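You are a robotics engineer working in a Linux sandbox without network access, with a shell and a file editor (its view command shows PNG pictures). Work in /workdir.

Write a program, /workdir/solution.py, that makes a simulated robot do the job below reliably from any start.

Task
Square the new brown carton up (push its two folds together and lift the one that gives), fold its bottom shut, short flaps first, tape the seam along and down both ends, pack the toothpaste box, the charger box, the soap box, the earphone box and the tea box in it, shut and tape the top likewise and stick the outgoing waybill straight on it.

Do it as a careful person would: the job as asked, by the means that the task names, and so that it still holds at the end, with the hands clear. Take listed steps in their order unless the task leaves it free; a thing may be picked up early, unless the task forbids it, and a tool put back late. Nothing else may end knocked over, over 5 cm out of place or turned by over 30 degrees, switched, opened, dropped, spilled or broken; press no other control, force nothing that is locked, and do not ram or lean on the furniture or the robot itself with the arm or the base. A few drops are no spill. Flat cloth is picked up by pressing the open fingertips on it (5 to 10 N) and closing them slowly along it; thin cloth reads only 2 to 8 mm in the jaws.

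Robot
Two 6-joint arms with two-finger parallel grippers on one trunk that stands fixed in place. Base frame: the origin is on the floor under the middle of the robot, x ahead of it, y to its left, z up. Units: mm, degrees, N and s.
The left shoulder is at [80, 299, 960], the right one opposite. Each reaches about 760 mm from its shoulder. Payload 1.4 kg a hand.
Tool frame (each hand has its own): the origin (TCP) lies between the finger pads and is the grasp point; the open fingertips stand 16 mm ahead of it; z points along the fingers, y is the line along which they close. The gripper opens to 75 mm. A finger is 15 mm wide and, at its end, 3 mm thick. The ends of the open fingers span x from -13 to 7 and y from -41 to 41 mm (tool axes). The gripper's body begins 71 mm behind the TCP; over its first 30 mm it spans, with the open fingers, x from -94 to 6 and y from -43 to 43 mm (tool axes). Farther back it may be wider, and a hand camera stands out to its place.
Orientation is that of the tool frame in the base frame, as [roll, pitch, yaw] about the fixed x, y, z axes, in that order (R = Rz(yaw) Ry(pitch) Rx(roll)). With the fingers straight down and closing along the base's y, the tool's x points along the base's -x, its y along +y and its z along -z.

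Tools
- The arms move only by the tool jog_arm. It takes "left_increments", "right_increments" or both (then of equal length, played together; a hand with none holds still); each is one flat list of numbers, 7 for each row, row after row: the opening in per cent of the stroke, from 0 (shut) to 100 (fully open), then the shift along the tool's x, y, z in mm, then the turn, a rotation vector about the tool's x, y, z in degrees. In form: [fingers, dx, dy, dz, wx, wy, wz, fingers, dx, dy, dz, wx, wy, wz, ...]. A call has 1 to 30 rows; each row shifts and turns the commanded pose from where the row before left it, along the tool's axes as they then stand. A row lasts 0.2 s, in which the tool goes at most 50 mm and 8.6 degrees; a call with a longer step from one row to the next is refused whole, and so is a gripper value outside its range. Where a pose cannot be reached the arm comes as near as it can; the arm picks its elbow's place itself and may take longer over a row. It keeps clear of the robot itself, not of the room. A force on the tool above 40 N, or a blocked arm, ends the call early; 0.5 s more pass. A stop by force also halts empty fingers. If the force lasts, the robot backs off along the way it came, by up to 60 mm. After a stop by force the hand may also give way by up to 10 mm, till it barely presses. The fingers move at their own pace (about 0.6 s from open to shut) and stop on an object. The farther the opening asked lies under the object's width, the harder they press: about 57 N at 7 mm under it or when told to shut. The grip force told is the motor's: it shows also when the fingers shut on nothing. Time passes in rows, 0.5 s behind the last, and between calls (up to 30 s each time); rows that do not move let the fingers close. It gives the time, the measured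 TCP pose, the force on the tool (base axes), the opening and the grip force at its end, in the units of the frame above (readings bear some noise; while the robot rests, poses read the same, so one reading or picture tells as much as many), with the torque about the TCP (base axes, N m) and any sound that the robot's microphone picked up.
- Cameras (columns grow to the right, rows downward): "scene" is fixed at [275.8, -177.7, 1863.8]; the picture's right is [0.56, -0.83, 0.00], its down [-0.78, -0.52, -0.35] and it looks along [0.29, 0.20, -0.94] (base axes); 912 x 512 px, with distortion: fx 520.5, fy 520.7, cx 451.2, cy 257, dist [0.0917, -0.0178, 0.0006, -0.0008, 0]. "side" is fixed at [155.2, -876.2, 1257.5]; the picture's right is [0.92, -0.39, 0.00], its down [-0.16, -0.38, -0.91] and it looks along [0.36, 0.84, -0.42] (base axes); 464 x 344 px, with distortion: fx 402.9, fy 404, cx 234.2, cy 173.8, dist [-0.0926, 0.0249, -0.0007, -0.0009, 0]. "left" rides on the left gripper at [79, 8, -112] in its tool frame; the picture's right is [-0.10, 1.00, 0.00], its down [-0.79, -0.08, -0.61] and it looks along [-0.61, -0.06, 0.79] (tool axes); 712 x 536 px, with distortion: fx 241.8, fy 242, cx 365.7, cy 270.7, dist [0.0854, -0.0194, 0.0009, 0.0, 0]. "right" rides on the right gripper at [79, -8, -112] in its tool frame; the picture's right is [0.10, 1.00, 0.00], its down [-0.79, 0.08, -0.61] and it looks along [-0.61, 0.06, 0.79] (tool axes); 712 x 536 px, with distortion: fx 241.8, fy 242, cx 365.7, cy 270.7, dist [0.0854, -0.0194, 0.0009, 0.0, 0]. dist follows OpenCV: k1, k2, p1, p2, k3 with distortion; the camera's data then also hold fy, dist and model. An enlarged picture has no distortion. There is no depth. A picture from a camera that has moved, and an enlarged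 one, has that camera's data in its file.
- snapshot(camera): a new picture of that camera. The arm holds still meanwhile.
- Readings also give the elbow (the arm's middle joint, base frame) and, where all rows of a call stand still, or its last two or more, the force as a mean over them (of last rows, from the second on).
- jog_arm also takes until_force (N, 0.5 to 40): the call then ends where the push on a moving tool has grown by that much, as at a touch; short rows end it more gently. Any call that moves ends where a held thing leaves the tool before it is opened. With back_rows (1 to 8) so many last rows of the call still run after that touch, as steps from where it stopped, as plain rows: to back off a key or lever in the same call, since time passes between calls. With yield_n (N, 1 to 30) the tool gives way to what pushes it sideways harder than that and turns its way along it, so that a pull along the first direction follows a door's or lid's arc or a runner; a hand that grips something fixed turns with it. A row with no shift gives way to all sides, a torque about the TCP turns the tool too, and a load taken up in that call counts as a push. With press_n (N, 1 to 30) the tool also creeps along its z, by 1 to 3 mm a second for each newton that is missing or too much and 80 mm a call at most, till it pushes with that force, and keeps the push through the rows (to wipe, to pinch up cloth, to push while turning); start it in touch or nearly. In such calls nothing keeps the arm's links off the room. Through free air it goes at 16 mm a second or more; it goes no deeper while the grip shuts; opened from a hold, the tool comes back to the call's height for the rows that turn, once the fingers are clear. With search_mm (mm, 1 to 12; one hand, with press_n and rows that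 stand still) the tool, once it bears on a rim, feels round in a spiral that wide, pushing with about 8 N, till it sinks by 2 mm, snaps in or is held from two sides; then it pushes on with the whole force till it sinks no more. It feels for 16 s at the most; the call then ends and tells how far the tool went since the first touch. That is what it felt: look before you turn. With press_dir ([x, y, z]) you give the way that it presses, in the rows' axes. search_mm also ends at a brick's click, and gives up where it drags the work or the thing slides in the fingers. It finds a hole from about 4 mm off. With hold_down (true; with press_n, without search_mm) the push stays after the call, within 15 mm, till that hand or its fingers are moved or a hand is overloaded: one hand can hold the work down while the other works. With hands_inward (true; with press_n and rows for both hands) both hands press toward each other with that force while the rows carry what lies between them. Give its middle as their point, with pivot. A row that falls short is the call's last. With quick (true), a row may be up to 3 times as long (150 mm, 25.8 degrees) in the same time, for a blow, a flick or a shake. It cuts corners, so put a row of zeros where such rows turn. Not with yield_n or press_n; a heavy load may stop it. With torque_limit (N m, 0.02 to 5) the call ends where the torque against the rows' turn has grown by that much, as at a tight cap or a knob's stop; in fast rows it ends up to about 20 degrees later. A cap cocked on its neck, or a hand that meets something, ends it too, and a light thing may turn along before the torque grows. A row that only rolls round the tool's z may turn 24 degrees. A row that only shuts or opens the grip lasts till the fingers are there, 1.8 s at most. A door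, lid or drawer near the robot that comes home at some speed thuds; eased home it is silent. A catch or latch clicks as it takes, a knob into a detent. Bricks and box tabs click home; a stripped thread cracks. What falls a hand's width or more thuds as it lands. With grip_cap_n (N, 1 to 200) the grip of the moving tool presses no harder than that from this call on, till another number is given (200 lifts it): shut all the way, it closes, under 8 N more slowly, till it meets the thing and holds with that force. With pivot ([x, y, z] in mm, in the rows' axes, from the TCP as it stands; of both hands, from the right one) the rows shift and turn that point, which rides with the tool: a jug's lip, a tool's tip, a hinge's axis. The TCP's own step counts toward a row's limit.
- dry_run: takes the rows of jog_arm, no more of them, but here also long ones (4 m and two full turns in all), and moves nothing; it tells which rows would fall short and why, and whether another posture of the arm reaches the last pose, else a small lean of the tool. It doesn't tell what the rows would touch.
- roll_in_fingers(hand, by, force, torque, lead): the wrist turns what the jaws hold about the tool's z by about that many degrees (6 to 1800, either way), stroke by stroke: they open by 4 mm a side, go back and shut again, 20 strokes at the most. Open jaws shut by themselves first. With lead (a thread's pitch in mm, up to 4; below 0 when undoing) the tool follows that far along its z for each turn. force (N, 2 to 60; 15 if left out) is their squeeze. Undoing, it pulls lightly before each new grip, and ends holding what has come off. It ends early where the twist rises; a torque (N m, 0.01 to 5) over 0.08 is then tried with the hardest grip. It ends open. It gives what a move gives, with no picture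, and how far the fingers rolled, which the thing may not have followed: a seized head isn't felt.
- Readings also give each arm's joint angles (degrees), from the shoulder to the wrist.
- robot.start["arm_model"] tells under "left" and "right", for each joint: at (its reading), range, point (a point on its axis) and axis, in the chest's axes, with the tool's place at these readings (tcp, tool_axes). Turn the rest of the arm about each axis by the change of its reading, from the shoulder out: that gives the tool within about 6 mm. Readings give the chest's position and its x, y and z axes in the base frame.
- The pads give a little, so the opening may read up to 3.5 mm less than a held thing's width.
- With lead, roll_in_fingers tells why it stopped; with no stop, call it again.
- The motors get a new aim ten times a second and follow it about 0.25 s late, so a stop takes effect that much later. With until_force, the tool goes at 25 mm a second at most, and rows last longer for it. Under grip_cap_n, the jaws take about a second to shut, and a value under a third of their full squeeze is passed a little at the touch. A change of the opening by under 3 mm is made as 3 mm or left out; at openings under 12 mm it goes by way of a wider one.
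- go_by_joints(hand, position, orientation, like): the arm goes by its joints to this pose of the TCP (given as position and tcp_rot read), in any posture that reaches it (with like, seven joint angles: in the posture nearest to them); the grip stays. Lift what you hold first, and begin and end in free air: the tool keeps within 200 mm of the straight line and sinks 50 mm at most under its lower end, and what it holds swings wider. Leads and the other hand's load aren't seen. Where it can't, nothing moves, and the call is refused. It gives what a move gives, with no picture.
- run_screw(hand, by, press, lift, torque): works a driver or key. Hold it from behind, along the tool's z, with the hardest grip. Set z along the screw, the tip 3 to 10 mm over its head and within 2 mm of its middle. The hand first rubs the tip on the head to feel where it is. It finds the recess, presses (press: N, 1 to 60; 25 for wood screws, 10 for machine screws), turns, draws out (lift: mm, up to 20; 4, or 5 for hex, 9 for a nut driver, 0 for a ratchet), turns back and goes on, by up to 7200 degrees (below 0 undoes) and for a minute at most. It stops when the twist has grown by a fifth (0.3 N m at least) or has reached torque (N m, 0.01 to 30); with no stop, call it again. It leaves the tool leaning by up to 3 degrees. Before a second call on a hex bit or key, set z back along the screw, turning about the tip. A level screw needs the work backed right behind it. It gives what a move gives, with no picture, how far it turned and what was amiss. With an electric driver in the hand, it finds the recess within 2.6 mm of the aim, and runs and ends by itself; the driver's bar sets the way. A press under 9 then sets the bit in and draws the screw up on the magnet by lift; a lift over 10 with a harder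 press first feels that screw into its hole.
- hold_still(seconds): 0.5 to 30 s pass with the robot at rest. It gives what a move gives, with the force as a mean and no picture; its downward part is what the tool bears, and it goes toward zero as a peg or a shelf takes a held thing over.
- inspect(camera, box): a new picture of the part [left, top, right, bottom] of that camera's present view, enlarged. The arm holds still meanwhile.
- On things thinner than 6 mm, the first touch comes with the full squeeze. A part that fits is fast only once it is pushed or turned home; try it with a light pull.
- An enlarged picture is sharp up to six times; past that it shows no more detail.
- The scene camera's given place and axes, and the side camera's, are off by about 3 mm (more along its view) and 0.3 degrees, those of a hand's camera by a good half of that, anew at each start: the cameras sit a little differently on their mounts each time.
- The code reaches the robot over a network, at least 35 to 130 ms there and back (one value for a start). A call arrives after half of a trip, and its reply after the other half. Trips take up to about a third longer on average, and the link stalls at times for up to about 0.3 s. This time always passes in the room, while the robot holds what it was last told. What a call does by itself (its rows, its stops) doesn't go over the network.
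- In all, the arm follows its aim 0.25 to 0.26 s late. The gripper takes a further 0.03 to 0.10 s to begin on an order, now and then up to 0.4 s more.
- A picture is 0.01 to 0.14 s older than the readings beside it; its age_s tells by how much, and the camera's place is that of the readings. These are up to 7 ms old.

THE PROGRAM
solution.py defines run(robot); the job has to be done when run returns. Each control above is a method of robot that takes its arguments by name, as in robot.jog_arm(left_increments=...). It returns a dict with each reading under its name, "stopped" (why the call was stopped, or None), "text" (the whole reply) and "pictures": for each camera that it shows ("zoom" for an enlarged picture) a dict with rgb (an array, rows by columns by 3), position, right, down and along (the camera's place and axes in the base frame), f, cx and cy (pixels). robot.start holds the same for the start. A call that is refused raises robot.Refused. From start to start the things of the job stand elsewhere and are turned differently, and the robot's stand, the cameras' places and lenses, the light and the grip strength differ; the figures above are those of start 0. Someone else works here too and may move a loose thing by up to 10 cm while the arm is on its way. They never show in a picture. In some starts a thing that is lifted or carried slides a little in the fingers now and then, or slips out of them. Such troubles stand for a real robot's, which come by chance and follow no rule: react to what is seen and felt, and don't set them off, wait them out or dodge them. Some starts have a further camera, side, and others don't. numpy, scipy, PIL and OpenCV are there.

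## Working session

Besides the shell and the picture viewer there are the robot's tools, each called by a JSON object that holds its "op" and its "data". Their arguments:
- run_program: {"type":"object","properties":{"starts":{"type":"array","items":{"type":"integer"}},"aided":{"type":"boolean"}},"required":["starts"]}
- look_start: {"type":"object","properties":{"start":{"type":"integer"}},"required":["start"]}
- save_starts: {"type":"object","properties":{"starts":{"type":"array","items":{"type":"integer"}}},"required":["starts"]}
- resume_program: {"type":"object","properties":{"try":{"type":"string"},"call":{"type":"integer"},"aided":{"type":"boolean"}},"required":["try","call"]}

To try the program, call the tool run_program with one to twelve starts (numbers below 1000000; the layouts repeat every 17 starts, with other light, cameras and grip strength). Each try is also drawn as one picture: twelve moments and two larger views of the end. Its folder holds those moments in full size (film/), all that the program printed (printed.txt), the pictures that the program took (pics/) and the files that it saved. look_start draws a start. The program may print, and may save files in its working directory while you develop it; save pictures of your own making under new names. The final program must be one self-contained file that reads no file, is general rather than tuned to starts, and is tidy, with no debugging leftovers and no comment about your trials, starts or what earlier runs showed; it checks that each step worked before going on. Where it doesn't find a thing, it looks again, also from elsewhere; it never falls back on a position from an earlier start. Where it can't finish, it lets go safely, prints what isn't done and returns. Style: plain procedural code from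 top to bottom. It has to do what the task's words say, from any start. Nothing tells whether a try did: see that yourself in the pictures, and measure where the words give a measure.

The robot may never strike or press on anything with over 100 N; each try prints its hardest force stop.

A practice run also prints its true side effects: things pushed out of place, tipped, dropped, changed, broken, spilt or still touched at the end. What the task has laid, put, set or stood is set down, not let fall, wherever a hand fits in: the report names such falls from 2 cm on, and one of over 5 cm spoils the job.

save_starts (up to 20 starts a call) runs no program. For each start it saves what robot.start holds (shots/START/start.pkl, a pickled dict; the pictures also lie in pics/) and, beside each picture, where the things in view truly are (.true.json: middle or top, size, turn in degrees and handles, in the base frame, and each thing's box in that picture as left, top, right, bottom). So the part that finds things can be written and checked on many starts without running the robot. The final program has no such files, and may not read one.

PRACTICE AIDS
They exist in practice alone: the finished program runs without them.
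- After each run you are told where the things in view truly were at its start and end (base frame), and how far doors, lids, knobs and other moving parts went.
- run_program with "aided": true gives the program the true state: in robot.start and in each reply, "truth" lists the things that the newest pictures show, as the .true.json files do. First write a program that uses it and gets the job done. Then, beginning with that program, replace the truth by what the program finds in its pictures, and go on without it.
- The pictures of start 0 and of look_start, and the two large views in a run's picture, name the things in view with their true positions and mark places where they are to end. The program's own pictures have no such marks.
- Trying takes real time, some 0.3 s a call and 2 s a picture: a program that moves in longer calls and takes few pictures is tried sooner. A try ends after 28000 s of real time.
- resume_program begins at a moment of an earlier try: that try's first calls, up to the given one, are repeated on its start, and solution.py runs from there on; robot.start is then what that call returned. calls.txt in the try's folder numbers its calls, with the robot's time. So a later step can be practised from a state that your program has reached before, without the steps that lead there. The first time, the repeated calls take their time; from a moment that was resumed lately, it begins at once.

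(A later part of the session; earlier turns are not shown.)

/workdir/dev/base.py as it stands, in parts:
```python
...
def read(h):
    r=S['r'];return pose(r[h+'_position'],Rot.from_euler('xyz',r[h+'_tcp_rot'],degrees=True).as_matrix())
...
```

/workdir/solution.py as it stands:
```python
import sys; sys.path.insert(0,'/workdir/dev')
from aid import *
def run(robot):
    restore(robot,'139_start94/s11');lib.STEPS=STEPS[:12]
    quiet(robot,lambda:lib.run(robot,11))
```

```bash
cd /workdir && python build.py && wc -l dev/final.py src/*.py && cat build.py && cat full.py && ls runs | tail -15
```

```text
2487 lines
  2487 dev/final.py
   108 src/a_base.py
   424 src/b_arm.py
    81 src/c_carton.py
    96 src/c_room.py
   160 src/d_see.py
   370 src/e_find.py
   296 src/g_open.py
   227 src/h_flaps.py
   135 src/i_pick.py
   195 src/j_tape.py
   172 src/k_pack.py
   192 src/l_label.py
    91 src/m_run.py
  5034 total
import glob,sys,re
s=''.join(open(f).read() for f in sorted(glob.glob('/workdir/src/*.py'))).rstrip()+'\n'
open('/workdir/dev/lib.py','w').write(s+"\n\ndef debug(*a):print(*a)\ndef debug_limit(*a):pass\ndef debug_inside():pass\ndef debug_gun(g,a,b):print('  aside',a,round(b,2))\ndef debug_sounds():\n    n=STATE.get('told',0);STATE['told']=len(STATE['heard']);return [h[6:] for h in STATE['heard'][n:]]\n")
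f=''.join(l for l in s.splitlines(True) if not re.match(r"\s*(debug\w*\(|report\(|save\(|STATE\['(parts|flipped|gun)'\] = )",l))
f=f.replace("def run(robot, first=0):\n    if not first:\n        begin(robot)\n    for k, (name, *step) in list(enumerate(STEPS))[first:]:","def run(robot):\n    begin(robot)\n    for k, (name, *step) in enumerate(STEPS):")
compile(f,'final','exec');open('/workdir/dev/final.py','w').write(f)
if len(sys.argv)>1: open('/workdir/solution.py','w').write(f)
print(f.count('\n'),'lines')
import sys; sys.path.insert(0,'/workdir/dev')
from aid import *
def run(robot):
    quiet(robot,lambda:lib.run(robot))
133_start95
134_start95
135_start95
136_start103
137_start103
138_start103
139_start112
139_start90
139_start91
139_start92
139_start93
139_start94
139_start96
139_start97
140_start94
```

```bash
cd /workdir && sed -n 1,520p dev/final.py
```

```text
"""Squares up a carton, tapes its bottom, packs five boxes, tapes its top and labels it.

Units are mm, degrees and N. A pose is a 4 x 4 matrix in the base frame.
"""
from contextlib import suppress

import cv2
import numpy as np
from scipy.optimize import least_squares
from scipy.spatial.transform import Rotation

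HANDS = ('left', 'right')
SIDE = {'left': 1.0, 'right': -1.0}
X, Y, Z = np.eye(3)
STATE = {}
ARM = {}


# ---------------------------------------------------------------- geometry

def rot(axis, degrees):
    a = np.asarray(axis, float) / np.linalg.norm(axis)
    k = np.array([[0, -a[2], a[1]], [a[2], 0, -a[0]], [-a[1], a[0], 0]])
    return np.eye(3) + sin(degrees) * k + (1 - cos(degrees)) * k @ k


def sin(degrees):
    return np.sin(np.radians(degrees))


def cos(degrees):
    return np.cos(np.radians(degrees))


def wrap(degrees, period=360):
    return (degrees + period / 2) % period - period / 2


def heading(vector):
    return np.degrees(np.arctan2(vector[1], vector[0]))


def unit(vector):
    return vector / (np.linalg.norm(vector, axis=-1, keepdims=True) + 1e-12)


def pose(position, turn=np.eye(3)):
    T = np.eye(4)
    T[:3, :3], T[:3, 3] = turn, position
    return T


def shift(x=0.0, y=0.0, z=0.0):
    return pose([x, y, z])


def inv(T):
    return pose(-T[:3, :3].T @ T[:3, 3], T[:3, :3].T)


def xf(T, points):
    return np.asarray(points) @ T[:3, :3].T + T[:3, 3]


def to_vector(R):
    return np.degrees(Rotation.from_matrix(R).as_rotvec())


def from_vector(w):
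    return Rotation.from_rotvec(np.radians(w)).as_matrix()


def axes(z, y):
    """The rotation with this z axis whose y axis lies as near to y as it can."""
    z = unit(np.asarray(z, float))
    y = unit(y - z * (y @ z))
    return np.array([np.cross(y, z), y, z]).T


def lean(towards=0.0, tilt=0.0, spin=0.0):
    """Fingers tilted from straight down towards a heading, then spun about their own axis."""
    return rot(Z, towards) @ rot(Y, -tilt) @ np.diag([-1.0, 1, -1]) @ rot(Z, spin)


def placed(point, turn, at):
    """The pose with this rotation that brings its own point `at` to `point`."""
    return pose(np.asarray(point, float) - turn @ at, turn)


def blend(A, B, t, at=np.zeros(3)):
    turn = A[:3, :3] @ from_vector(to_vector(A[:3, :3].T @ B[:3, :3]) * t)
    return placed(xf(A, at) * (1 - t) + xf(B, at) * t, turn, at)


def rows_between(A, B, step, turn):
    angle = np.degrees(np.arccos(np.clip((np.sum(A[:3, :3] * B[:3, :3]) - 1) / 2, -1, 1)))
    return max(np.linalg.norm(B[:3, 3] - A[:3, 3]) / step, angle / turn)


def block(middle, yaw, size):
    """An obstacle: its middle, its axes and its half sizes."""
    return np.array(middle, float), rot(Z, yaw), np.array(size) / 2


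def fail(why):
    raise RuntimeError(why)


# ---------------------------------------------------------------- the arms' model

LOW = np.array([-148.0, -88, 28, -88, 2, -118])
HIGH = np.array([173.0, 118, 170, 88, 178, 118])
UPRIGHT = np.array([0.0, 0, 90, 0, 90, 0])
STIFFNESS = np.radians([80.0, 80, 80, 10, 10, 10])      # N m per degree
FRICTION = np.array([0.22, 0.78, 0.62, 0.72, 0.5, 0.4])  # degrees by which a joint trails
MOST_LAG = np.array([9.0, 9, 9, 15.5, 20, 20])          # degrees; much more, and the robot takes the arm for blocked
TIP = np.array([-3.0, 0, 16])


def joint_lines(hand):
    s, y = SIDE[hand], 300 * SIDE[hand]
    points = np.array([[60, y, 960], [80, y, 960], [80, y, 1224], [325, y, 1284], [399, y, 1284], [434.3, y, 1284]])
    lines = np.array([[0, 0, -s], [0, 1, 0], [0, 1, 0], [0, 1, 0], [0, 0, s], [-s, 0, 0]])
    cross = np.array([np.cross(a, np.eye(3)).T for a in lines])
    return points, lines, cross, pose([565.3, y, 1240], rot(Y, 90))


JOINTS = {hand: joint_lines(hand) for hand in HANDS}


def links(hand, q):
    """How each link has moved from the upright posture, and the tool's pose; q may be many."""
    points, _, cross, tool = JOINTS[hand]
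    t = np.radians(np.asarray(q) - UPRIGHT)[..., None, None]
    M = np.zeros(t.shape[:-2] + (4, 4))
    M[..., :3, :3] = np.eye(3) + np.sin(t) * cross + (1 - np.cos(t)) * (cross @ cross)
    M[..., :3, 3] = points - (M[..., :3, :3] @ points[:, :, None])[..., 0]
    M[..., 3, 3] = 1
    for j in range(1, 6):
        M[..., j, :, :] = M[..., j - 1, :, :] @ M[..., j, :, :]
    return M, M[..., 5, :, :] @ tool


def levers(hand, q):
    """The tool's pose, and a point on each joint's axis and its direction."""
    points, lines = JOINTS[hand][:2]
    M, T = links(hand, q)
    return T, (M[:, :3, :3] @ points[:, :, None])[..., 0] + M[:, :3, 3], (M[:, :3, :3] @ lines[:, :, None])[..., 0]


def torques(hand, q, loads):
    """Joint torques with which points of the tool exert these forces."""
    T, points, lines = levers(hand, q)
    return sum((np.sum(lines * np.cross(xf(T, at) - points, force), 1) / 1000 for force, at in loads), np.zeros(6))


def tool_pose(hand, q, errors=None):
    """Where the tool truly is at these joint readings, given the arm's calibrated errors."""
    errors = ARM[hand]['errors'] if errors is None else errors
    T, _, lines = levers(hand, q + errors[:6])
    return pose(T[:3, 3], from_vector(errors[6:9] @ lines[3:]) @ T[:3, :3])


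def posture(hand, T):
    """The joint angles at which an ideal arm has its tool at T; T may be many. Out of reach, the elbow is straight."""
    side, R = SIDE[hand], T[..., :3, :3]
    x, y, z = np.moveaxis(T[..., :3, 3] + R @ [-44, 0, -166.3] - [60, 300 * side, 960], -1, 0)
    swing = np.arctan2(y, x)[..., None]
    ahead = np.cos(swing) * R[..., 0, :] + np.sin(swing) * R[..., 1, :]
    across = np.cos(swing) * R[..., 1, :] - np.sin(swing) * R[..., 0, :]
    pitch = wrap(np.degrees(np.arctan2(-R[..., 2, 2], ahead[..., 2])) - 45) + 45
    out, up = np.hypot(x, y) - 20 - 74 * cos(pitch), z + 74 * sin(pitch)
    bend = np.degrees(np.arccos(np.clip((out ** 2 + up ** 2 - 264 ** 2 - 252.24 ** 2) / (2 * 264 * 252.24), -1, 1)))
    shoulder = np.degrees(np.arctan2(out, up) - np.arctan2(252.24 * sin(bend), 264 + 252.24 * cos(bend)))
    return np.stack([-side * np.degrees(swing[..., 0]), shoulder, bend + 13.76, pitch - shoulder - bend + 76.24,
                     90 + side * np.degrees(np.arcsin(np.clip(across[..., 2], -1, 1))),
                     -side * np.degrees(np.arctan2(across[..., 0], across[..., 1]))], -1)


def solve(hand, T):
    """The joint readings that truly bring the tool to T."""
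    ideal = T
    for _ in range(3):
        q = posture(hand, ideal) - ARM[hand]['errors'][:6]
        ideal = pose(T[:3, 3], links(hand, q + ARM[hand]['errors'][:6])[1][:3, :3] @ tool_pose(hand, q)[:3, :3].T @ T[:3, :3])
    return q


def margin(q):
    """How far the joints stay from their limits; q may be many."""
    return np.minimum(q - LOW, HIGH - q).min(-1)


def eased(hand, T, tip=TIP):
    """The pose T, with the fingers leaned away from the shoulder about their tips as far as the wrist needs; T may be many."""
    poses, angles = np.reshape(T, (-1, 4, 4)), np.arange(0, 25, 3)
    tips = poses[:, :3] @ np.r_[tip, 1]
    pivots = unit(np.cross(tips - JOINTS[hand][0][0], Z))
    tries = np.array([poses] * len(angles))
    tries[..., :3, :3] = [from_vector(pivots * angle) @ poses[:, :3, :3] for angle in angles]
    tries[..., :3, 3] = tips - tries[..., :3, :3] @ tip
    best = np.argmax(np.minimum(margin(posture(hand, tries)), 14) - angles[:, None] / 20, 0)
    return tries[best, np.arange(len(poses))].reshape(np.shape(T))


def reaching(hand, T):
    """The joint readings for T. At a joint's limit the fingers lean a little away from the shoulder."""
    point = ARM[hand]['point']
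    pivot = np.cross(xf(T, point) - JOINTS[hand][0][0], Z)
    for angle in range(9):
        q = solve(hand, placed(xf(T, point), rot(pivot, angle) @ T[:3, :3], point))
        if margin(q) > 0:
            return q
    return solve(hand, T)


def lifted(hand, by, T=None):
    """The pose so far above T, or else above the hand's present aim."""
    return eased(hand, shift(z=by) @ (ARM[hand]['aim'] if T is None else T))


# ---------------------------------------------------------------- keeping clear

PLATFORM = [block([21, 0, 798], 0, [300, 900, 100]), block([6, 0, 813], 0, [300, 900, 100])]


def hand_balls(gap):
    """Balls (x, y, z, radius in the tool frame) that fill the fingers, the gripper, its camera and the wrist."""
    balls = [(x, y, z, 22) for x in (-74, -44, -14) for y in (-24, 24) for z in (-92, -116)]
    balls += [(x, y, z, 9) for x in (-87, -1) for y in (-36, 36) for z in (-78, -96)]
    balls += [(79, 0, -118, 22), (50, 0, -122, 12), (20, 0, -126, 12), (-44, 0, -140, 38), (-44, 0, -170, 42)]
    for z in (12, 0, -14, -28, -44, -60):
        r = max(4, 1.5 + 0.13 * (16 - z))
        for x in np.arange(7 - r, r - 13 - 0.9 * (12 - z), -1.7 * r):
            balls += [(x, side * (gap / 2 + r - 2), z, r) for side in (-1, 1)]
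    return np.array(balls, float)


def arm_balls(hand, q, gap, held=None):
    """For each posture the balls' middles, then their radii, and the leeway that the fingertips get."""
    M, T = links(hand, np.atleast_2d(q))
    tool = hand_balls(gap) if held is None else np.r_[hand_balls(gap), held]
    points = JOINTS[hand][0]
    parts = [(T, tool[:, :3]), (M[:, 3], points[4:5] + 64 * Z), (M[:, 2], np.linspace(points[2], points[3], 6)),
             (M[:, 1], np.linspace(points[1], points[2], 5)[2:4])]
    middles = np.concatenate([p @ F[:, :3, :3].transpose(0, 2, 1) + F[:, None, :3, 3] for F, p in parts], 1)
    leeway = np.zeros(middles.shape[1])
    leeway[:len(hand_balls(gap))] = np.clip(34 - 0.45 * (16 - hand_balls(gap)[:, 2]), 0, None)
    return middles.astype('f4'), np.r_[tool[:, 3], 37, np.full(8, 42.0)], leeway


def as_obstacle(hand, q, gap, held=None):
    middles, radii, _ = arm_balls(hand, q, gap, held)
    keep = (radii > 11) | (np.arange(len(radii)) % 5 == 0)
    return middles[:, keep].reshape(-1, 3), np.tile(np.maximum(radii[keep], 10), len(middles))


def distances(points, blocks):
    far = np.full(points.shape[:2], 1e3, 'f4')
    for middle, turn, half in blocks:
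        x, y, z = np.abs((points - np.float32(middle)) @ np.float32(turn)).transpose(2, 0, 1) - np.float32(half)[:, None, None]
        outside = np.sqrt(np.maximum(x, 0) ** 2 + np.maximum(y, 0) ** 2 + np.maximum(z, 0) ** 2)
        far = np.minimum(far, outside + np.minimum(np.maximum(np.maximum(x, y), z), 0))
    return far


def clearance(hand, q, blocks, gap, held=None, other=None, working=False):
    """For each posture, how far the arm and what it holds stay from the blocks and the other arm.

    At work the fingertips may come nearer, though not to the robot's own platform.
    """
    middles, radii, leeway = arm_balls(hand, q, gap, held)
    far = distances(middles, blocks)
    if other is not None:
        squares = (middles ** 2).sum(2)[..., None] - 2 * middles @ other[0].T + (other[0] ** 2).sum(1)
        far = np.minimum(far, (np.sqrt(np.maximum(squares, 0)) - other[1]).min(2) - 15)
    if working:
        own = distances(middles, PLATFORM) - radii - 11
        return np.minimum(far - radii + leeway, np.maximum(own, own / 8)).min(1)
    return (far - radii).min(1)


def rate(hand, ways, blocks, gap, held=None, other=None):
    """For each way, a row of tool poses, the least of its joints' margin and its clearance."""
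    q = posture(hand, np.array(ways))
    score = 1.5 * margin(q).min(1)
    for k in range(q.shape[1]):
        good = score > -3
        if good.any():
            score[good] = np.minimum(score[good], clearance(hand, q[good, k], blocks, gap, held, other, True))
    return score


def other_hand(hand):
    return HANDS[hand == 'left']


def other_arm(hand):
    other = other_hand(hand)
    return as_obstacle(other, joints(other), finger_gap(other), ARM[other]['held'])


def route(hand, start, end, blocks, gap, room=28):
    """Postures from start to end between which the joints can move evenly without touching anything."""
    other, held = other_arm(hand), ARM[hand]['held']
    weights = np.array([7, 7, 6, 4, 3, 1.5])

    def far(q):
        return clearance(hand, q, blocks, gap, held, other)

    def length(step):
        return np.linalg.norm(step * weights, axis=-1)

    def free(a, b):
        q = np.linspace(a, b, int(length(b - a) / 15) + 2)
        need = np.minimum(ends[0] + 0.08 * length(q - start), ends[1] + 0.08 * length(q - end)) - 3
        return (far(q) >= np.minimum(room, need)).all()

    ends = far(np.array([start, end]))
    if free(start, end):
        return [start, end]
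    chance = np.random.default_rng(1)
    t = chance.random((600, 1))
    vias = start * (1 - t) + end * t + chance.normal(size=(600, 6)) * chance.uniform(4, 35, (600, 1))
    vias = np.clip(vias, LOW + 5, HIGH - 5)
    vias = vias[far(vias) > room]
    outward, inward = [], []
    for via in vias[np.argsort(length(vias - start) + length(vias - end))][:200]:
        out, home = free(start, via), free(via, end)
        if out and home:
            return [start, via, end]
        outward += [via] * bool(out)
        inward += [via] * bool(home)
    for a in outward[:14]:
        for b in inward[:14]:
            if free(a, b):
                return [start, a, b, end]
    return route(hand, start, end, blocks, gap, room / 2) if room > 10 else fail(f'no clear way for the {hand} arm')


# ---------------------------------------------------------------- moving

def note(reply):
    if 'left_position' in reply:
        STATE['reply'] = reply
    STATE['heard'] += [line for line in reply.get('text', '').split('\n') if line.startswith('heard')]
    return reply


def heard(sound, since):
    return any(sound in line for line in STATE['heard'][since:])


def reading(hand, reply=None):
    reply = reply or STATE['reply']
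    return pose(reply[hand + '_position'], Rotation.from_euler('xyz', reply[hand + '_tcp_rot'], degrees=True).as_matrix())


def joints(hand):
    return posture(hand, reading(hand))


def where(hand):
    return tool_pose(hand, joints(hand))


def finger_gap(hand):
    return STATE['reply'][hand + '_finger_gap']


def take_stock(hand):
    """Makes the place where the arm stands its aim, as the robot does after a stop."""
    ARM[hand].update(sent=reading(hand), q=joints(hand), aim=where(hand), force=np.zeros(3), way=np.zeros(6), trim=np.zeros(6), lag=np.zeros(6))


def begin(robot):
    STATE.update({'robot': robot, 'heard': [], 'whole': {}, 'table colour': {}, 'scene error': np.zeros(6), 'retries': 0, 'otherwise': [], 'walls': []})
    note(robot.start if 'left_position' in robot.start else robot.hold_still(seconds=0.5))
    for hand in HANDS:
        ARM[hand] = dict(errors=np.zeros(12), opening=100.0, point=TIP, weight=[], held=None, load=None)
        take_stock(hand)


def command(hand, q, force=np.zeros(3)):
    """The pose to ask of the soft arm so that it reaches q and exerts this force there, or as much of it as its joints allow."""
    arm = ARM[hand]
    arm['way'] = np.clip(arm['way'] + (q - arm['q']) / 0.15, -1, 1)
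    arm['q'], arm['force'] = q, force
    beyond = torques(hand, q, arm['weight']) / STIFFNESS + FRICTION * arm['way'] + arm['trim']
    give = torques(hand, q, [(force, arm['point'])]) / STIFFNESS
    beyond += give * np.clip((MOST_LAG - np.sign(give) * (arm['lag'] + beyond)) / (np.abs(give) + 1e-6), 0.7, 1).min()
    beyond = np.clip(beyond, np.minimum(0, -MOST_LAG - arm['lag']), np.maximum(0, MOST_LAG - arm['lag']))
    return links(hand, np.clip(q + beyond, LOW + 0.5, HIGH - 0.5))[1]


def cut_short(hands, reply):
    """Takes stock after a call that ended early. That is a trouble, unless the hands fell only a little short of their aims."""
    short = max(np.linalg.norm(off_aim(hand)) for hand in hands)
    for hand in hands:
        if not reply['stopped']:
            with suppress(STATE['robot'].Refused):
                note(STATE['robot'].go_by_joints(hand=hand, position=reply[hand + '_position'], orientation=reply[hand + '_tcp_rot']))
        take_stock(hand)
        if not reply['stopped']:
            ARM[hand]['sent'] = reading(hand, reply)
    if reply['stopped'] or short > 30:
        fail(reply['stopped'] or 'an arm does not get where it should')


def send(tracks, openings=None, **options):
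    """Plays rows of commanded poses, for one hand or both."""
    last = {hand: ARM[hand]['sent'] for hand in tracks}
    rows = []
    for k in range(len(next(iter(tracks.values())))):
        parts = int(max(rows_between(last[hand], tracks[hand][k], 49, 8.4) for hand in tracks)) + 1
        rows += [{hand: blend(last[hand], tracks[hand][k], (i + 1) / parts) for hand in tracks} for i in range(parts)]
        last = rows[-1]
    for hand, opening in (openings or {}).items():
        ARM[hand]['opening'] = float(opening)
    for first in range(0, len(rows), 30):
        increments = {hand + '_increments': [] for hand in tracks}
        for row in rows[first:first + 30]:
            for hand, T in row.items():
                step = inv(ARM[hand]['sent']) @ T
                increments[hand + '_increments'] += [ARM[hand]['opening'], *step[:3, 3].tolist(), *to_vector(step[:3, :3]).tolist()]
                ARM[hand]['sent'] = T
        reply = note(STATE['robot'].jog_arm(**increments, **options))
        if reply['stopped'] or 'out of reach' in reply['text']:
            return cut_short(list(tracks), reply)
    for hand in tracks:
        ARM[hand]['lag'] = ARM[hand]['q'] - joints(hand)


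def follow(step=25, turn=6, openings=None, **ways):
    """Moves the hands together in straight lines through their stations: poses, or (pose, force to exert)."""
    ways = {hand: way if isinstance(way, list) else [way] for hand, way in ways.items()}
    tracks = {hand: [] for hand in ways}
    for k in range(max(map(len, ways.values()))):
        goals = {hand: way[min(k, len(way) - 1)] for hand, way in ways.items()}
        goals = {hand: goal if isinstance(goal, tuple) else (goal, np.zeros(3)) for hand, goal in goals.items()}
        rows = int(max(max(rows_between(ARM[hand]['aim'], T, step, turn), np.linalg.norm(force - ARM[hand]['force']) * 4 / step)
                       for hand, (T, force) in goals.items())) + 1
        for hand, (T, force) in goals.items():
            arm = ARM[hand]
            before = arm['force']
            for t in np.arange(1, rows + 1) / rows:
                q = reaching(hand, blend(arm['aim'], T, t, arm['point']))
                if margin(q) < -4:
                    for moved in ways:
                        take_stock(moved)
                    fail(f'the {hand} arm cannot reach {T[:3, 3].round()}')
                tracks[hand].append(command(hand, q, before * (1 - t) + np.asarray(force) * t))
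            arm['aim'] = T
    send(tracks, openings)


def travel(hand, T, blocks, opening=None):
    """Takes the hand to T through free air, by a way that keeps clear of the blocks and the other arm."""
    arm = ARM[hand]
    end = reaching(hand, T)
    if margin(end) < -1:
        fail(f'the {hand} arm cannot reach {T[:3, 3].round()}')
    gap = max(finger_gap(hand), 0.75 * (opening or 0))
    way, track = route(hand, arm['q'], end, blocks, gap), []
    pace = (38, 6.5) if arm['held'] is None else (28, 5)
    arm['trim'] = arm['trim'] * bool(arm['weight'])
    for a, b in zip(way, way[1:]):
        q = np.linspace(a, b, 21)
        poses, care = links(hand, q)[1], 45 / np.clip(clearance(hand, q[1:], blocks, gap, arm['held']), 18, 45)
        rows = np.r_[0, np.cumsum(care * [rows_between(A, B, *pace) for A, B in zip(poses, poses[1:])])]
        track += [command(hand, a + (b - a) * t) for t in np.interp(np.linspace(0, rows[-1], int(rows[-1]) + 2)[1:], rows, np.linspace(0, 1, 21))]
    arm['aim'] = T
    send({hand: track}, None if opening is None else {hand: opening})


def fingers(rows=3, **openings):
    send({hand: [ARM[hand]['sent']] * rows for hand in openings}, openings)


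def off_aim(hand):
    """How far the hand's working point stands from where it should."""
    arm = ARM[hand]
    return xf(where(hand), arm['point']) - xf(arm['aim'], arm['point'])


def trim(hand, against=None, gain=1.0, turning=True):
    """Learns from the readings how far the arm stays off its aim, except along what it presses against."""
    arm = ARM[hand]
    free = arm['aim'] if turning else shift(*-off_aim(hand)) @ where(hand)
    free = free if against is None else pose(against * (off_aim(hand) @ against)) @ free
    arm['trim'] = np.clip(arm['trim'] + gain * (reaching(hand, free) - joints(hand)), -7, 7)


def relax(hand):
    ARM[hand]['trim'] = np.zeros(6)


def settle(*hands, within=1.5):
    """Corrects the hands, in free air, until they stand where they should. A joint that has to turn back overcomes its friction anew."""
    for back_gain in (0.3, -0.5, -0.5, -0.5):
        off = [hand for hand in hands if np.linalg.norm(off_aim(hand)) > within]
        if not off:
            return
        for hand in off:
            arm = ARM[hand]
            error = reaching(hand, arm['aim']) - joints(hand)
            way = np.where(np.abs(error) > 0.12, np.sign(error), arm['way'])
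            trim(hand, gain=np.where(way * arm['way'] < 0, back_gain, 1))
            arm['way'] = way
        send({hand: [command(hand, ARM[hand]['q'], ARM[hand]['force'])] for hand in off})


def touch_down(**poses):
    """Lowers the hands towards these poses until their tips bear on something. Tells how much higher than expected that is."""
    follow(6, **{hand: shift(z=7) @ T for hand, T in poses.items()})
    free, found = {hand: STATE['reply'][hand + '_contact_force'][2] for hand in poses}, {}
    for height in np.arange(4, -18, -3):
        follow(4, **{hand: shift(z=height) @ T for hand, T in poses.items() if hand not in found})
        for hand in set(poses) - set(found):
            if STATE['reply'][hand + '_contact_force'][2] > min(free[hand], 6) + 5.5:
```

```bash
cd /workdir && sed -n 520,960p dev/final.py
```

```text
            if STATE['reply'][hand + '_contact_force'][2] > min(free[hand], 6) + 5.5:
                found[hand] = height + off_aim(hand)[2] + 1
        if len(found) == len(poses):
            return found
    return fail('the fingertips meet nothing')


def wait(seconds):
    note(STATE['robot'].hold_still(seconds=seconds))




# ---------------------------------------------------------------- the carton's model
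# Its frame lies in its middle: x along the long walls, z towards the end that is being worked on.
# Walls and flaps are numbered short +x, short -x, long +y, long -y; flaps 4 to 7 are at the other end.

TABLE = 750.0
LENGTH, WIDTH, BOARD, FLAP = 220.0, 150.0, 3.5, 75.5
HALF_HEIGHT = (47.0, 47.0, 50.5, 50.5)
HALF_SPAN = (WIDTH / 2, WIDTH / 2, LENGTH / 2, LENGTH / 2)
LID = 54.0


def carton(T, corner=90.0, flaps=np.zeros(8)):
    return dict(pose=T, corner=corner, flaps=np.array(flaps, float))


def with_folds(box, flaps, fold):
    folds = box['flaps'].copy()
    folds[list(flaps)] = fold
    return {**box, 'flaps': folds}


def wall_frame(k, corner=90.0):
    """In the middle of a wall's inner face: x along the wall, y outward."""
    half_turn = pose(np.zeros(3), rot(Z, 180 * (k % 2)))
    if k < 2:
        return half_turn @ pose(LENGTH / 2 * X, rot(Z, corner - 180))
    return half_turn @ pose(rot(Z, corner) @ X * WIDTH / 2)


def flap_frame(k, fold, corner=90.0):
    """In the middle of a flap's crease, on its inner face: x along the crease, y outward, z to its edge."""
    end = pose(np.zeros(3), rot(Y, 180 * (k // 4)))
    return wall_frame(k % 4, corner) @ end @ pose(HALF_HEIGHT[k % 4] * Z, rot(X, fold))


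def panels(box):
    """The four walls and eight flaps, as blocks."""
    found = []
    for k in range(4):
        T = box['pose'] @ wall_frame(k, box['corner'])
        found.append((xf(T, Y * BOARD / 2), T[:3, :3], np.array([HALF_SPAN[k], BOARD / 2, HALF_HEIGHT[k]])))
    for k in range(8):
        T = box['pose'] @ flap_frame(k, box['flaps'][k], box['corner'])
        found.append((xf(T, [0, BOARD / 2, FLAP / 2]), T[:3, :3], np.array([HALF_SPAN[k % 4] - 2.5, BOARD / 2, FLAP / 2])))
    return found


CUBE = np.array([[i, j, k] for i in (-1, 1) for j in (-1, 1) for k in (-1, 1)], float)


def corners(blocks):
    return np.array([middle + (CUBE * half) @ turn.T for middle, turn, half in blocks])


def seam_heading(box):
    return heading(box['pose'][:3, 0])


def is_upright(box):
    return box['pose'][2, 2] > 0.9


def footprint(box):
    """The upright block that holds the whole carton."""
    turn = rot(Z, seam_heading(box))
    points = corners(panels(box)).reshape(-1, 3) @ turn
    return turn @ (points.max(0) + points.min(0)) / 2, turn, np.ptp(points, axis=0) / 2


def set_down(box, spot, turn, lift=0.0):
    """The carton turned thus, with its middle over the spot and its lowest point `lift` over the table."""
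    lowest = corners(panels({**box, 'pose': pose(np.zeros(3), turn)}))[..., 2].min()
    return {**box, 'pose': pose([spot[0], spot[1], TABLE + lift - lowest], turn)}


def on_face(frame, turn, at, tip):
    """The tool pose with this rotation whose fingertip rests on a panel's outer face, at its point (x, z)."""
    reach = np.abs(frame[:3, 1] @ turn) @ [7.5, 2.5, 0]
    return placed(xf(frame, [at[0], BOARD + reach, at[1]]), turn, tip)


# ---------------------------------------------------------------- the room

# A thing's parts: where they lie in its frame, their length, width and top, and their colour beside the table's.
# A box also has its ink: light or dark, and how long the two rows of its name are.
SHAPES = {
    'toothpaste box': [dict(at=(0, 0), size=(145, 40, 34), colour=(-0.42, 0.06, -0.1), ink=(1, 70, 62))],
    'charger box': [dict(at=(0, 0), size=(75, 52, 34), colour=(0.14, 0.08, 0.25), ink=(-1, 47, 48))],
    'soap box': [dict(at=(0, 0), size=(80, 52, 30), colour=(0.56, 0.24, -0.25), ink=(-1, 30, 35))],
    'earphone box': [dict(at=(0, 0), size=(72, 50, 28), colour=(0.14, 0.09, -0.95), ink=(1, 29, 50))],
    'tea box': [dict(at=(0, 0), size=(68, 50, 40), colour=(-0.25, -0.28, -0.25), ink=(1, 31, 46))],
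    'gun': [dict(at=(0, 0), size=(130, 22, 43), colour=(-0.22, 0.46, -0.4)),
            dict(at=(124.5, 27.4), size=(108, 108, 52), colour=(0.58, -0.5, -0.25), round=True),
            dict(at=(124.5, 27.4), size=(76, 76, 54), colour=(-0.2, 0.45, -0.35), round=True)],
    'feeder': [dict(at=(0, 0), size=(105, 118, 75), colour=(0.1, 0.17, -0.95)),
               dict(at=(-36, 0), size=(94, 60, 75), colour=(0.14, 0.08, 0.2))],
}
GUN_HEAD = dict(at=(160, -18), size=(168, 60, 52))
BOXES = [name for name in SHAPES if name.endswith('box')]
WEIGHTS = {'gun': (3.3, (115, 10, 23)), **{name: (0.7, (0, 0, 17)) for name in BOXES}}
THINGS = {}
PARKED = {hand: pose([200, 300 * SIDE[hand], 1010], lean()) for hand in HANDS}
ROOM = PLATFORM + [block([-50, 0, 1300], 0, [70, 70, 900]), block([60, 300, 920], 0, [100, 100, 160]),
                   block([60, -300, 920], 0, [100, 100, 160]), block([700, 0, TABLE - 50], 0, [1100, 3000, 100])]
ANYTHING = block([700, 0, TABLE], 0, [1100, 3000, 156])


def bulk(name, T):
    """The blocks that a thing fills when it lies at T."""
    parts = SHAPES[name][:2] + [GUN_HEAD] * (name == 'gun')
    return [(xf(T, [*part['at'], part['size'][2] / 2]), T[:3, :3], np.array(part['size']) / 2) for part in parts]


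def on_table(*but):
    return [part for name, T in THINGS.items() if name not in but for part in bulk(name, T)]


def surroundings(*but):
    """Everything that an arm has to keep clear of, but for the things named."""
    blocks = ROOM + STATE['walls'] + on_table(*but)
    return blocks if 'carton' in but else blocks + panels(STATE['carton'])


def apart(blocks, others):
    """How far upright blocks stay from other ones, seen from above; below zero where they overlap."""
    gaps = [1e3]
    for middle, turn, half in blocks:
        for other_middle, other_turn, other_half in others:
            ways = np.r_[turn.T[:2], other_turn.T[:2]]
            gaps.append((np.abs(ways @ (middle - other_middle)) - np.abs(ways @ turn) @ half - np.abs(ways @ other_turn) @ other_half).max())
    return min(gaps)


def room_for(blocks):
    return apart(blocks, on_table())


def choose(what, options, scores):
    """The best option; after a trouble, any one that is nearly as good."""
    scores = np.asarray(scores, float)
    best = int(np.argmax(scores + 5 * np.random.random(len(scores)) * (scores > 0) * (STATE['retries'] > 0)))
    if scores[best] < -2:
        fail(f'no room to {what}')
    return options[best]


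def free_hands():
    return [hand for hand in HANDS if not ARM[hand]['load']]


def park(hand, opening=None):
    travel(hand, PARKED[hand], surroundings(), opening)


def back_off(hand):
    """Opens fingers that pinch something, and draws them back and up as far as the arm can."""
    if np.linalg.norm(xf(ARM[hand]['aim'], TIP) - xf(PARKED[hand], TIP)) < 30:
        return
    if ARM[hand]['held'] is None and finger_gap(hand) > 1:
        fingers(4, **{hand: min(100, finger_gap(hand) / 0.75 + 25)})
    for step in (lambda T: T @ shift(z=-35), lambda T: shift(z=25) @ T):
        T = eased(hand, step(ARM[hand]['aim']))
        if rate(hand, [[T]], ROOM + STATE['walls'], finger_gap(hand), None, other_arm(hand))[0] > 0:
            follow(10, **{hand: T})


def bring(poses, opening):
    """Takes both hands to their poses, first the one whose place is the freer."""
    first, second = sorted(poses, key=lambda hand: -clearance(hand, solve(hand, poses[hand]), [], 40, None, other_arm(hand))[0])
    if clearance(first, solve(first, poses[first]), [], 40, None, other_arm(first))[0] < 15:
        park(second)
    for hand in (first, second):
        travel(hand, poses[hand], surroundings(), opening[hand] if isinstance(opening, dict) else opening)
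    settle(*poses)


# ---------------------------------------------------------------- pictures

CAMERA_AT = np.array([79.0, 0, -112])
TABLE_GREEN = np.array([-0.19, -0.17])
SIGHT = unit(np.array([-0.26, 0, 1]))


def take_view(camera, picture):
    place = pose(picture['position'], np.array([picture['right'], picture['down'], picture['along']]).T)
    lens = np.array([[picture['f'], 0, picture['cx']], [0, picture.get('fy', picture['f']), picture['cy']], [0, 0, 1]])
    view = dict(camera=camera, rgb=picture['rgb'], lens=lens, dist=np.array(picture.get('dist', np.zeros(5)), float), place=place,
                arms=[as_obstacle(hand, joints(hand), finger_gap(hand), ARM[hand]['held']) for hand in HANDS if hand != camera])
    if camera in HANDS:
        view.update(q=joints(camera), gap=finger_gap(camera), place=inv(reading(camera)) @ place)
    return view


def look(camera, point=None, radius=200):
    """A new picture; enlarged about a point, if one is given."""
    robot, whole = STATE['robot'], STATE['whole'].get(camera)
    if camera in HANDS:
        wait(0.6)
    if point is not None and whole is not None:
        whole = {**whole, 'q': joints(camera)} if camera in HANDS else whole
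        size = np.array(whole['rgb'].shape[1::-1])
        half = radius * whole['lens'][0, 0] / np.linalg.norm(view_pose(whole)[:3, 3] - point) * size / size[1]
        middle = np.clip(project(whole, point)[0], half, size - half)
        if (half < size / 2).all():
            box = np.r_[middle - half, middle + half].astype(int).tolist()
            return take_view(camera, note(robot.inspect(camera=camera, box=box))['pictures']['zoom'])
    STATE['whole'][camera] = take_view(camera, note(robot.snapshot(camera=camera))['pictures'][camera])
    return STATE['whole'][camera]


def view_pose(view):
    if view['camera'] in HANDS:
        return tool_pose(view['camera'], view['q']) @ pose(ARM[view['camera']]['errors'][9:]) @ view['place']
    error = STATE['scene error']
    return pose(view['place'][:3, 3] + error[:3], from_vector(error[3:]) @ view['place'][:3, :3])


def project(view, points):
    """The pixels at which points are seen; far outside the picture for those that lie beside or behind the camera."""
    x, y, z = xf(inv(view_pose(view)), np.reshape(points, (-1, 3))).T
    ahead = z > 0.5 * np.hypot(x, y)
    x, y = x / np.where(ahead, z, 1e9), y / np.where(ahead, z, 1e9)
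    r, (k1, k2, p1, p2, _) = x * x + y * y, view['dist']
    grow = 1 + k1 * r + k2 * r * r
    flat = np.c_[x * grow + 2 * p1 * x * y + p2 * (r + 2 * x * x), y * grow + 2 * p2 * x * y + p1 * (r + 2 * y * y), np.ones(len(x))]
    return np.where(ahead[:, None], flat @ view['lens'][:2].T, -1e4)


def sight_lines(view, pixels):
    """The directions, in the camera's axes, in which these pixels look."""
    if len(pixels) == 0:
        return np.zeros((0, 3))
    flat = cv2.undistortPoints(np.array(pixels, float).reshape(-1, 1, 2), view['lens'], view['dist'])[:, 0]
    return unit(np.c_[flat, np.ones(len(flat))])


def on_plane(view, pixels, height):
    T = view_pose(view)
    rays = sight_lines(view, pixels) @ T[:3, :3].T
    return T[:3, 3] + rays * (height - T[2, 3]) / np.minimum(rays[:, 2:], -1e-3)


def sample(view, image, points, outside=0):
    """What an image that goes with this view shows at points in space, laid out in rows and columns."""
    pixels = project(view, points).reshape(points.shape[:2] + (2,)).astype('f4')
    return cv2.remap(image.astype('f4'), pixels, None, cv2.INTER_LINEAR, borderValue=(outside,) * 3)


def grid(frame, xs, ys):
    return xf(frame, np.stack(np.meshgrid(xs, ys, [0.0], indexing='ij'), -1)[:, :, 0])


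def tint(view):
    """For each pixel, how much redder, bluer and brighter it is than the table, as logarithms."""
    if 'tint' not in view:
        red, green, blue = np.log(cv2.GaussianBlur(view['rgb'].astype('f4'), (0, 0), 0.8) + 4).transpose(2, 0, 1)
        colour = np.dstack([red - green, blue - green, green])
        if view['camera'] not in STATE['table colour']:
            seen = sample(view, colour, grid(shift(z=TABLE), np.arange(330, 620, 6), np.arange(-500, 500, 6))).reshape(-1, 3)
            seen = seen[(seen[:, 2] > 3.9) & (np.abs(seen[:, :2] - TABLE_GREEN).max(1) < 0.14)]
            alike = (np.abs(seen[::8, None, :2] - seen[:, :2]).max(2) < 0.025)
            STATE['table colour'][view['camera']] = np.median(seen[alike[np.argmax(alike.sum(1))]], 0)
        view['tint'] = (colour - STATE['table colour'][view['camera']]).transpose(2, 0, 1)
    return view['tint']


def is_table(view, within=0.11):
    red, blue, light = tint(view)
    return (np.hypot(red, blue) < within) & (light > -1.1)


def is_brown(view):
    red, blue, light = tint(view)
    return (red > 0.18) & (blue < -0.08) & (np.abs(red - blue - 0.58) < 0.25) & (light > -1.6)


def disc(radius):
    return cv2.getStructuringElement(cv2.MORPH_ELLIPSE, (2 * radius + 1,) * 2)


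def grow(mask, by):
    """Widens a mask by so many pixels, or narrows it."""
    return (cv2.dilate if by > 0 else cv2.erode)(mask.astype('u1'), disc(abs(by))) > 0


def patches(mask, least):
    """The connected parts of a mask that have at least so many pixels, the largest first."""
    _, labels, stats, _ = cv2.connectedComponentsWithStats(mask.astype('u1'), connectivity=4)
    return [labels == k for k in 1 + np.argsort(-stats[1:, 4]) if stats[k, 4] >= least]


def outline(view, inside, thing, most=160):
    """Sight lines along the border of `inside`, where it runs between the thing and the bare table."""
    table = np.any(patches(grow(is_table(view), -1), inside.size / 100) + [np.zeros_like(inside)], 0)
    border = grow(inside, 1) & ~grow(inside, -1) & grow(table, 4) & grow(thing, 3)
    pixels = np.argwhere(border)[:, ::-1]
    return view, sight_lines(view, np.random.default_rng(0).permutation(pixels)[:most])


def ray_gaps(outlines, blocks):
    """By how much each sight line misses the blocks; below zero, how deep it runs through them."""
    places = [view_pose(view) for view, _ in outlines]
    origins = np.concatenate([np.tile(T[:3, 3], (len(lines), 1)) for T, (_, lines) in zip(places, outlines)])
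    rays = np.concatenate([lines @ T[:3, :3].T for T, (_, lines) in zip(places, outlines)])
    middles, turns, halves = map(np.array, zip(*blocks))
    along, one, two = rays @ turns, [1, 2, 0], [2, 0, 1]
    reach = halves[:, None, one] * np.abs(along[..., two]) + halves[:, None, two] * np.abs(along[..., one])
    gaps = np.abs(np.cross((origins - middles[:, None]) @ turns, along)) - reach
    return (gaps / np.sqrt(np.maximum(1 - along ** 2, 1e-6))).max(2).min(0)


def fit(gaps, guess, leeway, scales=(12, 4, 1.5)):
    """The values near the guess that make the gaps small, outliers aside, and the gaps that remain."""
    guess, leeway = np.array(guess, float), np.array(leeway, float)

    def errors(change, scale):
        miss = gaps(guess + change * leeway) / scale
        return np.r_[np.sign(miss) * np.sqrt(np.log1p(miss ** 2)) / 3, change]

    change = np.zeros(len(guess))
    for scale in scales:
        change = least_squares(errors, change, args=(scale,), ftol=1e-3, xtol=1e-3, max_nfev=15).x
    return guess + change * leeway, gaps(guess + change * leeway)


def viewpoints(hand, target, distances, blocks):
    """Hand poses, and their postures, that show the target from these distances."""
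    turns = [lean(towards, tilt, towards - yaw) for towards in range(-180, 180, 30) for tilt in range(0, 61, 15)
             for yaw in range(-90, 91, 30) if tilt or not towards]
    poses = np.array([placed(target - distance * turn @ SIGHT, turn, CAMERA_AT) for turn in turns for distance in distances])
    poses = poses[(margin(posture(hand, poses)) > 10) & (poses[:, 0] @ np.r_[CAMERA_AT, 1] > min(target[0] - 90, 230))]
    if len(poses):
        poses = poses[clearance(hand, posture(hand, poses), blocks, 75, ARM[hand]['held'], other_arm(hand)) > 30]
    return poses, posture(hand, poses)


# ---------------------------------------------------------------- finding the things

def flat_carton(x, y, seam):
    return set_down(carton(np.eye(4), 2.0), (x, y), rot(Z, seam) @ rot(X, -90))


def carton_outline(view, box, leeway):
    """The outline of the brown patches that lie where the carton is expected."""
    expected = np.zeros(view['rgb'].shape[:2], 'u1')
    things = [part for name, T in THINGS.items() for part in bulk(name, T)]
    for blocks, wider, value in ((panels(box), leeway, 1), (things, 8, 0)):
        for middle, turn, half in blocks:
            pixels = project(view, middle + (CUBE * (half + wider)) @ turn.T)
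            if (pixels[:, 0] > -1e4).all():
                cv2.fillConvexPoly(expected, cv2.convexHull(pixels.astype('i4')), value)
    return outline(view, tint(view)[0] - tint(view)[1] > 0.28, is_brown(view) & (expected & beside_arms(view) > 0))


def spot_flat_carton(view):
    """Where the large brown sheet lies, and the heading of its length."""
    points = grid(shift(z=TABLE + 8), np.arange(100, 800, 4), np.arange(-450, 450, 4))
    brown = grow(grow(grow(sample(view, is_brown(view), points) > 0.5, 2), -14), 12)
    for patch in patches(brown, 2500)[:1]:
        (x, y), (a, b), angle = cv2.minAreaRect(points[patch][:, :2].astype('f4'))
        spot = [x, y, (angle + 45) % 90 + 45]
        seen = [carton_outline(view, flat_carton(*spot), 50)]
        spot, gaps = fit(lambda p: ray_gaps(seen, panels(flat_carton(*p))), spot, [50, 50, 10], (25, 8, 3))
        if (np.abs(gaps) < 4).sum() > 70:
            return spot
    return None


def fit_carton(box, views, flaps, corner, leeway):
    """The carton near this one that best explains its outline in these views, and the share of the outline that it explains."""
    tilt = rot(Z, -seam_heading(box)) @ box['pose'][:3, :3]
    seen = [carton_outline(view, box, leeway + 30) for view in views]
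    if len(seen[-1][1]) < 40:
        return 0, box

    def model(values):
        return set_down(with_folds({**box, 'corner': values[3]}, flaps, values[4:]), values[:2], rot(Z, values[2]) @ tilt)

    here, (view, lines) = box['pose'][:3, 3], seen[-1]
    rays, eye = lines @ view_pose(view)[:3, :3].T, view_pose(view)[:3, 3]
    there = np.percentile(eye + rays * (here[2] - eye[2]) / rays[:, 2:], (5, 95), axis=0).mean(0)
    best = 0, box
    for spot, turn in [(here, 0), (there, 0), (there, leeway / 3), (there, -leeway / 3)] + [(here + leeway * way, 0) for way in (X, Y, -X, -Y)]:
        if best[0] < 0.86:
            guess = np.r_[spot[:2], seam_heading(box) + turn, box['corner'], box['flaps'][list(flaps)]]
            values, gaps = fit(lambda p: ray_gaps(seen, panels(model(p))), guess,
                               np.r_[leeway, leeway, leeway / 3, corner, [15] * len(flaps)], (20, 7, 2.5))
            best = max(best, (np.mean(np.abs(gaps) < 3), model(values)), key=lambda found: found[0])
    return best


def find_carton(flaps=(), corner=1.0, leeway=30):
    """Corrects the carton's place, its corner angle and these flaps.

    While they do not fit its outline, it looks from elsewhere too, and considers the other ways in which it may have come to lie.
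    """
    middle = STATE['carton']['pose'][:3, 3]
    for attempt, hands in enumerate(((), (), free_hands()[:1], free_hands())):
        views = []
        for hand in hands:
            views += look_from(hand, middle, (380, 420, 460), surroundings() + [block(middle, 0, [420, 420, 260])], attempt)
            park(hand)
        views.append(look('scene', middle, 280 + 30 * attempt))
        share, box = max((fit_carton(box, views, flaps, corner, leeway + 35 * attempt)
                          for box in [STATE['carton']] + STATE['otherwise'] * (attempt > 0)), key=lambda found: found[0])
        if share > 0.8 - 0.07 * attempt:
            STATE.update(carton=box, otherwise=[])
            return
    fail('the carton is not to be seen as it should stand')


def carton_moved():
    """Tells whether the carton's outline has left its known place; if so, finds it again with the arms away."""
    box = STATE['carton']
    seen = carton_outline(look('scene', box['pose'][:3, 3], 280), box, 110)
    if len(seen[1]) < 25 or np.mean(np.abs(ray_gaps([seen], panels(box))) < 6) > 0.6:
        return False
    for hand in free_hands():
        relax(hand)
        back_off(hand)
        park(hand)
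    find_carton(leeway=80)
    return True


def beside_arms(view):
    """The pixels that no arm covers."""
    clear = np.ones(view['rgb'].shape[:2], 'u1')
```

```bash
cd /workdir && grep -n "STATE\['" dev/final.py | grep -o "STATE\['[a-z ]*'\]" | sort | uniq -c | sort -n; python - <<'E'
import ast,re
s=open('/workdir/dev/final.py').read()
t=ast.parse(s)
names=[n.name for n in t.body if isinstance(n,ast.FunctionDef)]
for n in t.body:
    if isinstance(n,ast.Assign):
        for x in n.targets:
            for y in ast.walk(x):
                if isinstance(y,ast.Name): names.append(y.id)
for n in names:
    if len(re.findall(r'\b'+n+r'\b',s))<2: print('unused',n)
print(max(len(l) for l in s.splitlines()), sum(len(l)>160 for l in s.splitlines()))
E
python -m pyflakes dev/final.py 2>&1 | head; grep -n "#" dev/final.py | grep -v "# ----"
```

```text
      1 STATE['home']
      2 STATE['scene error']
      3 STATE['left']
      3 STATE['table colour']
      3 STATE['whole']
      4 STATE['heard']
      5 STATE['retries']
      5 STATE['stand']
      6 STATE['reply']
      6 STATE['robot']
      7 STATE['otherwise']
      7 STATE['walls']
     10 STATE['front']
     66 STATE['carton']
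unused on_plane
173 1
python3.13: No module named pyflakes
114:STIFFNESS = np.radians([80.0, 80, 80, 10, 10, 10])      # N m per degree
115:FRICTION = np.array([0.22, 0.78, 0.62, 0.72, 0.5, 0.4])  # degrees by which a joint trails
116:MOST_LAG = np.array([9.0, 9, 9, 15.5, 20, 20])          # degrees; much more, and the robot takes the arm for blocked
534:# Its frame lies in its middle: x along the long walls, z towards the end that is being worked on.
535:# Walls and flaps are numbered short +x, short -x, long +y, long -y; flaps 4 to 7 are at the other end.
616:# A thing's parts: where they lie in its frame, their length, width and top, and their colour beside the table's.
617:# A box also has its ink: light or dark, and how long the two rows of its name are.
1517:# A style of folding is the hand's rotation and the point of it that pushes.
1519:FLEX = 0.7      # mm by which fingers and card give for each N, unseen by the motors
1868:TAIL = 43      # the tape goes this far down the ends; from top and bottom it then nearly meets
2051:# Where each box goes: along the carton, across it, and how high above its floor. The left short flap keeps room to be bent in.
2215:# Its frame lies in its middle: x points from the end that overhangs the feeder to the other one.
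2300:        with suppress(RuntimeError):    # the stiff end may jolt the hand
```

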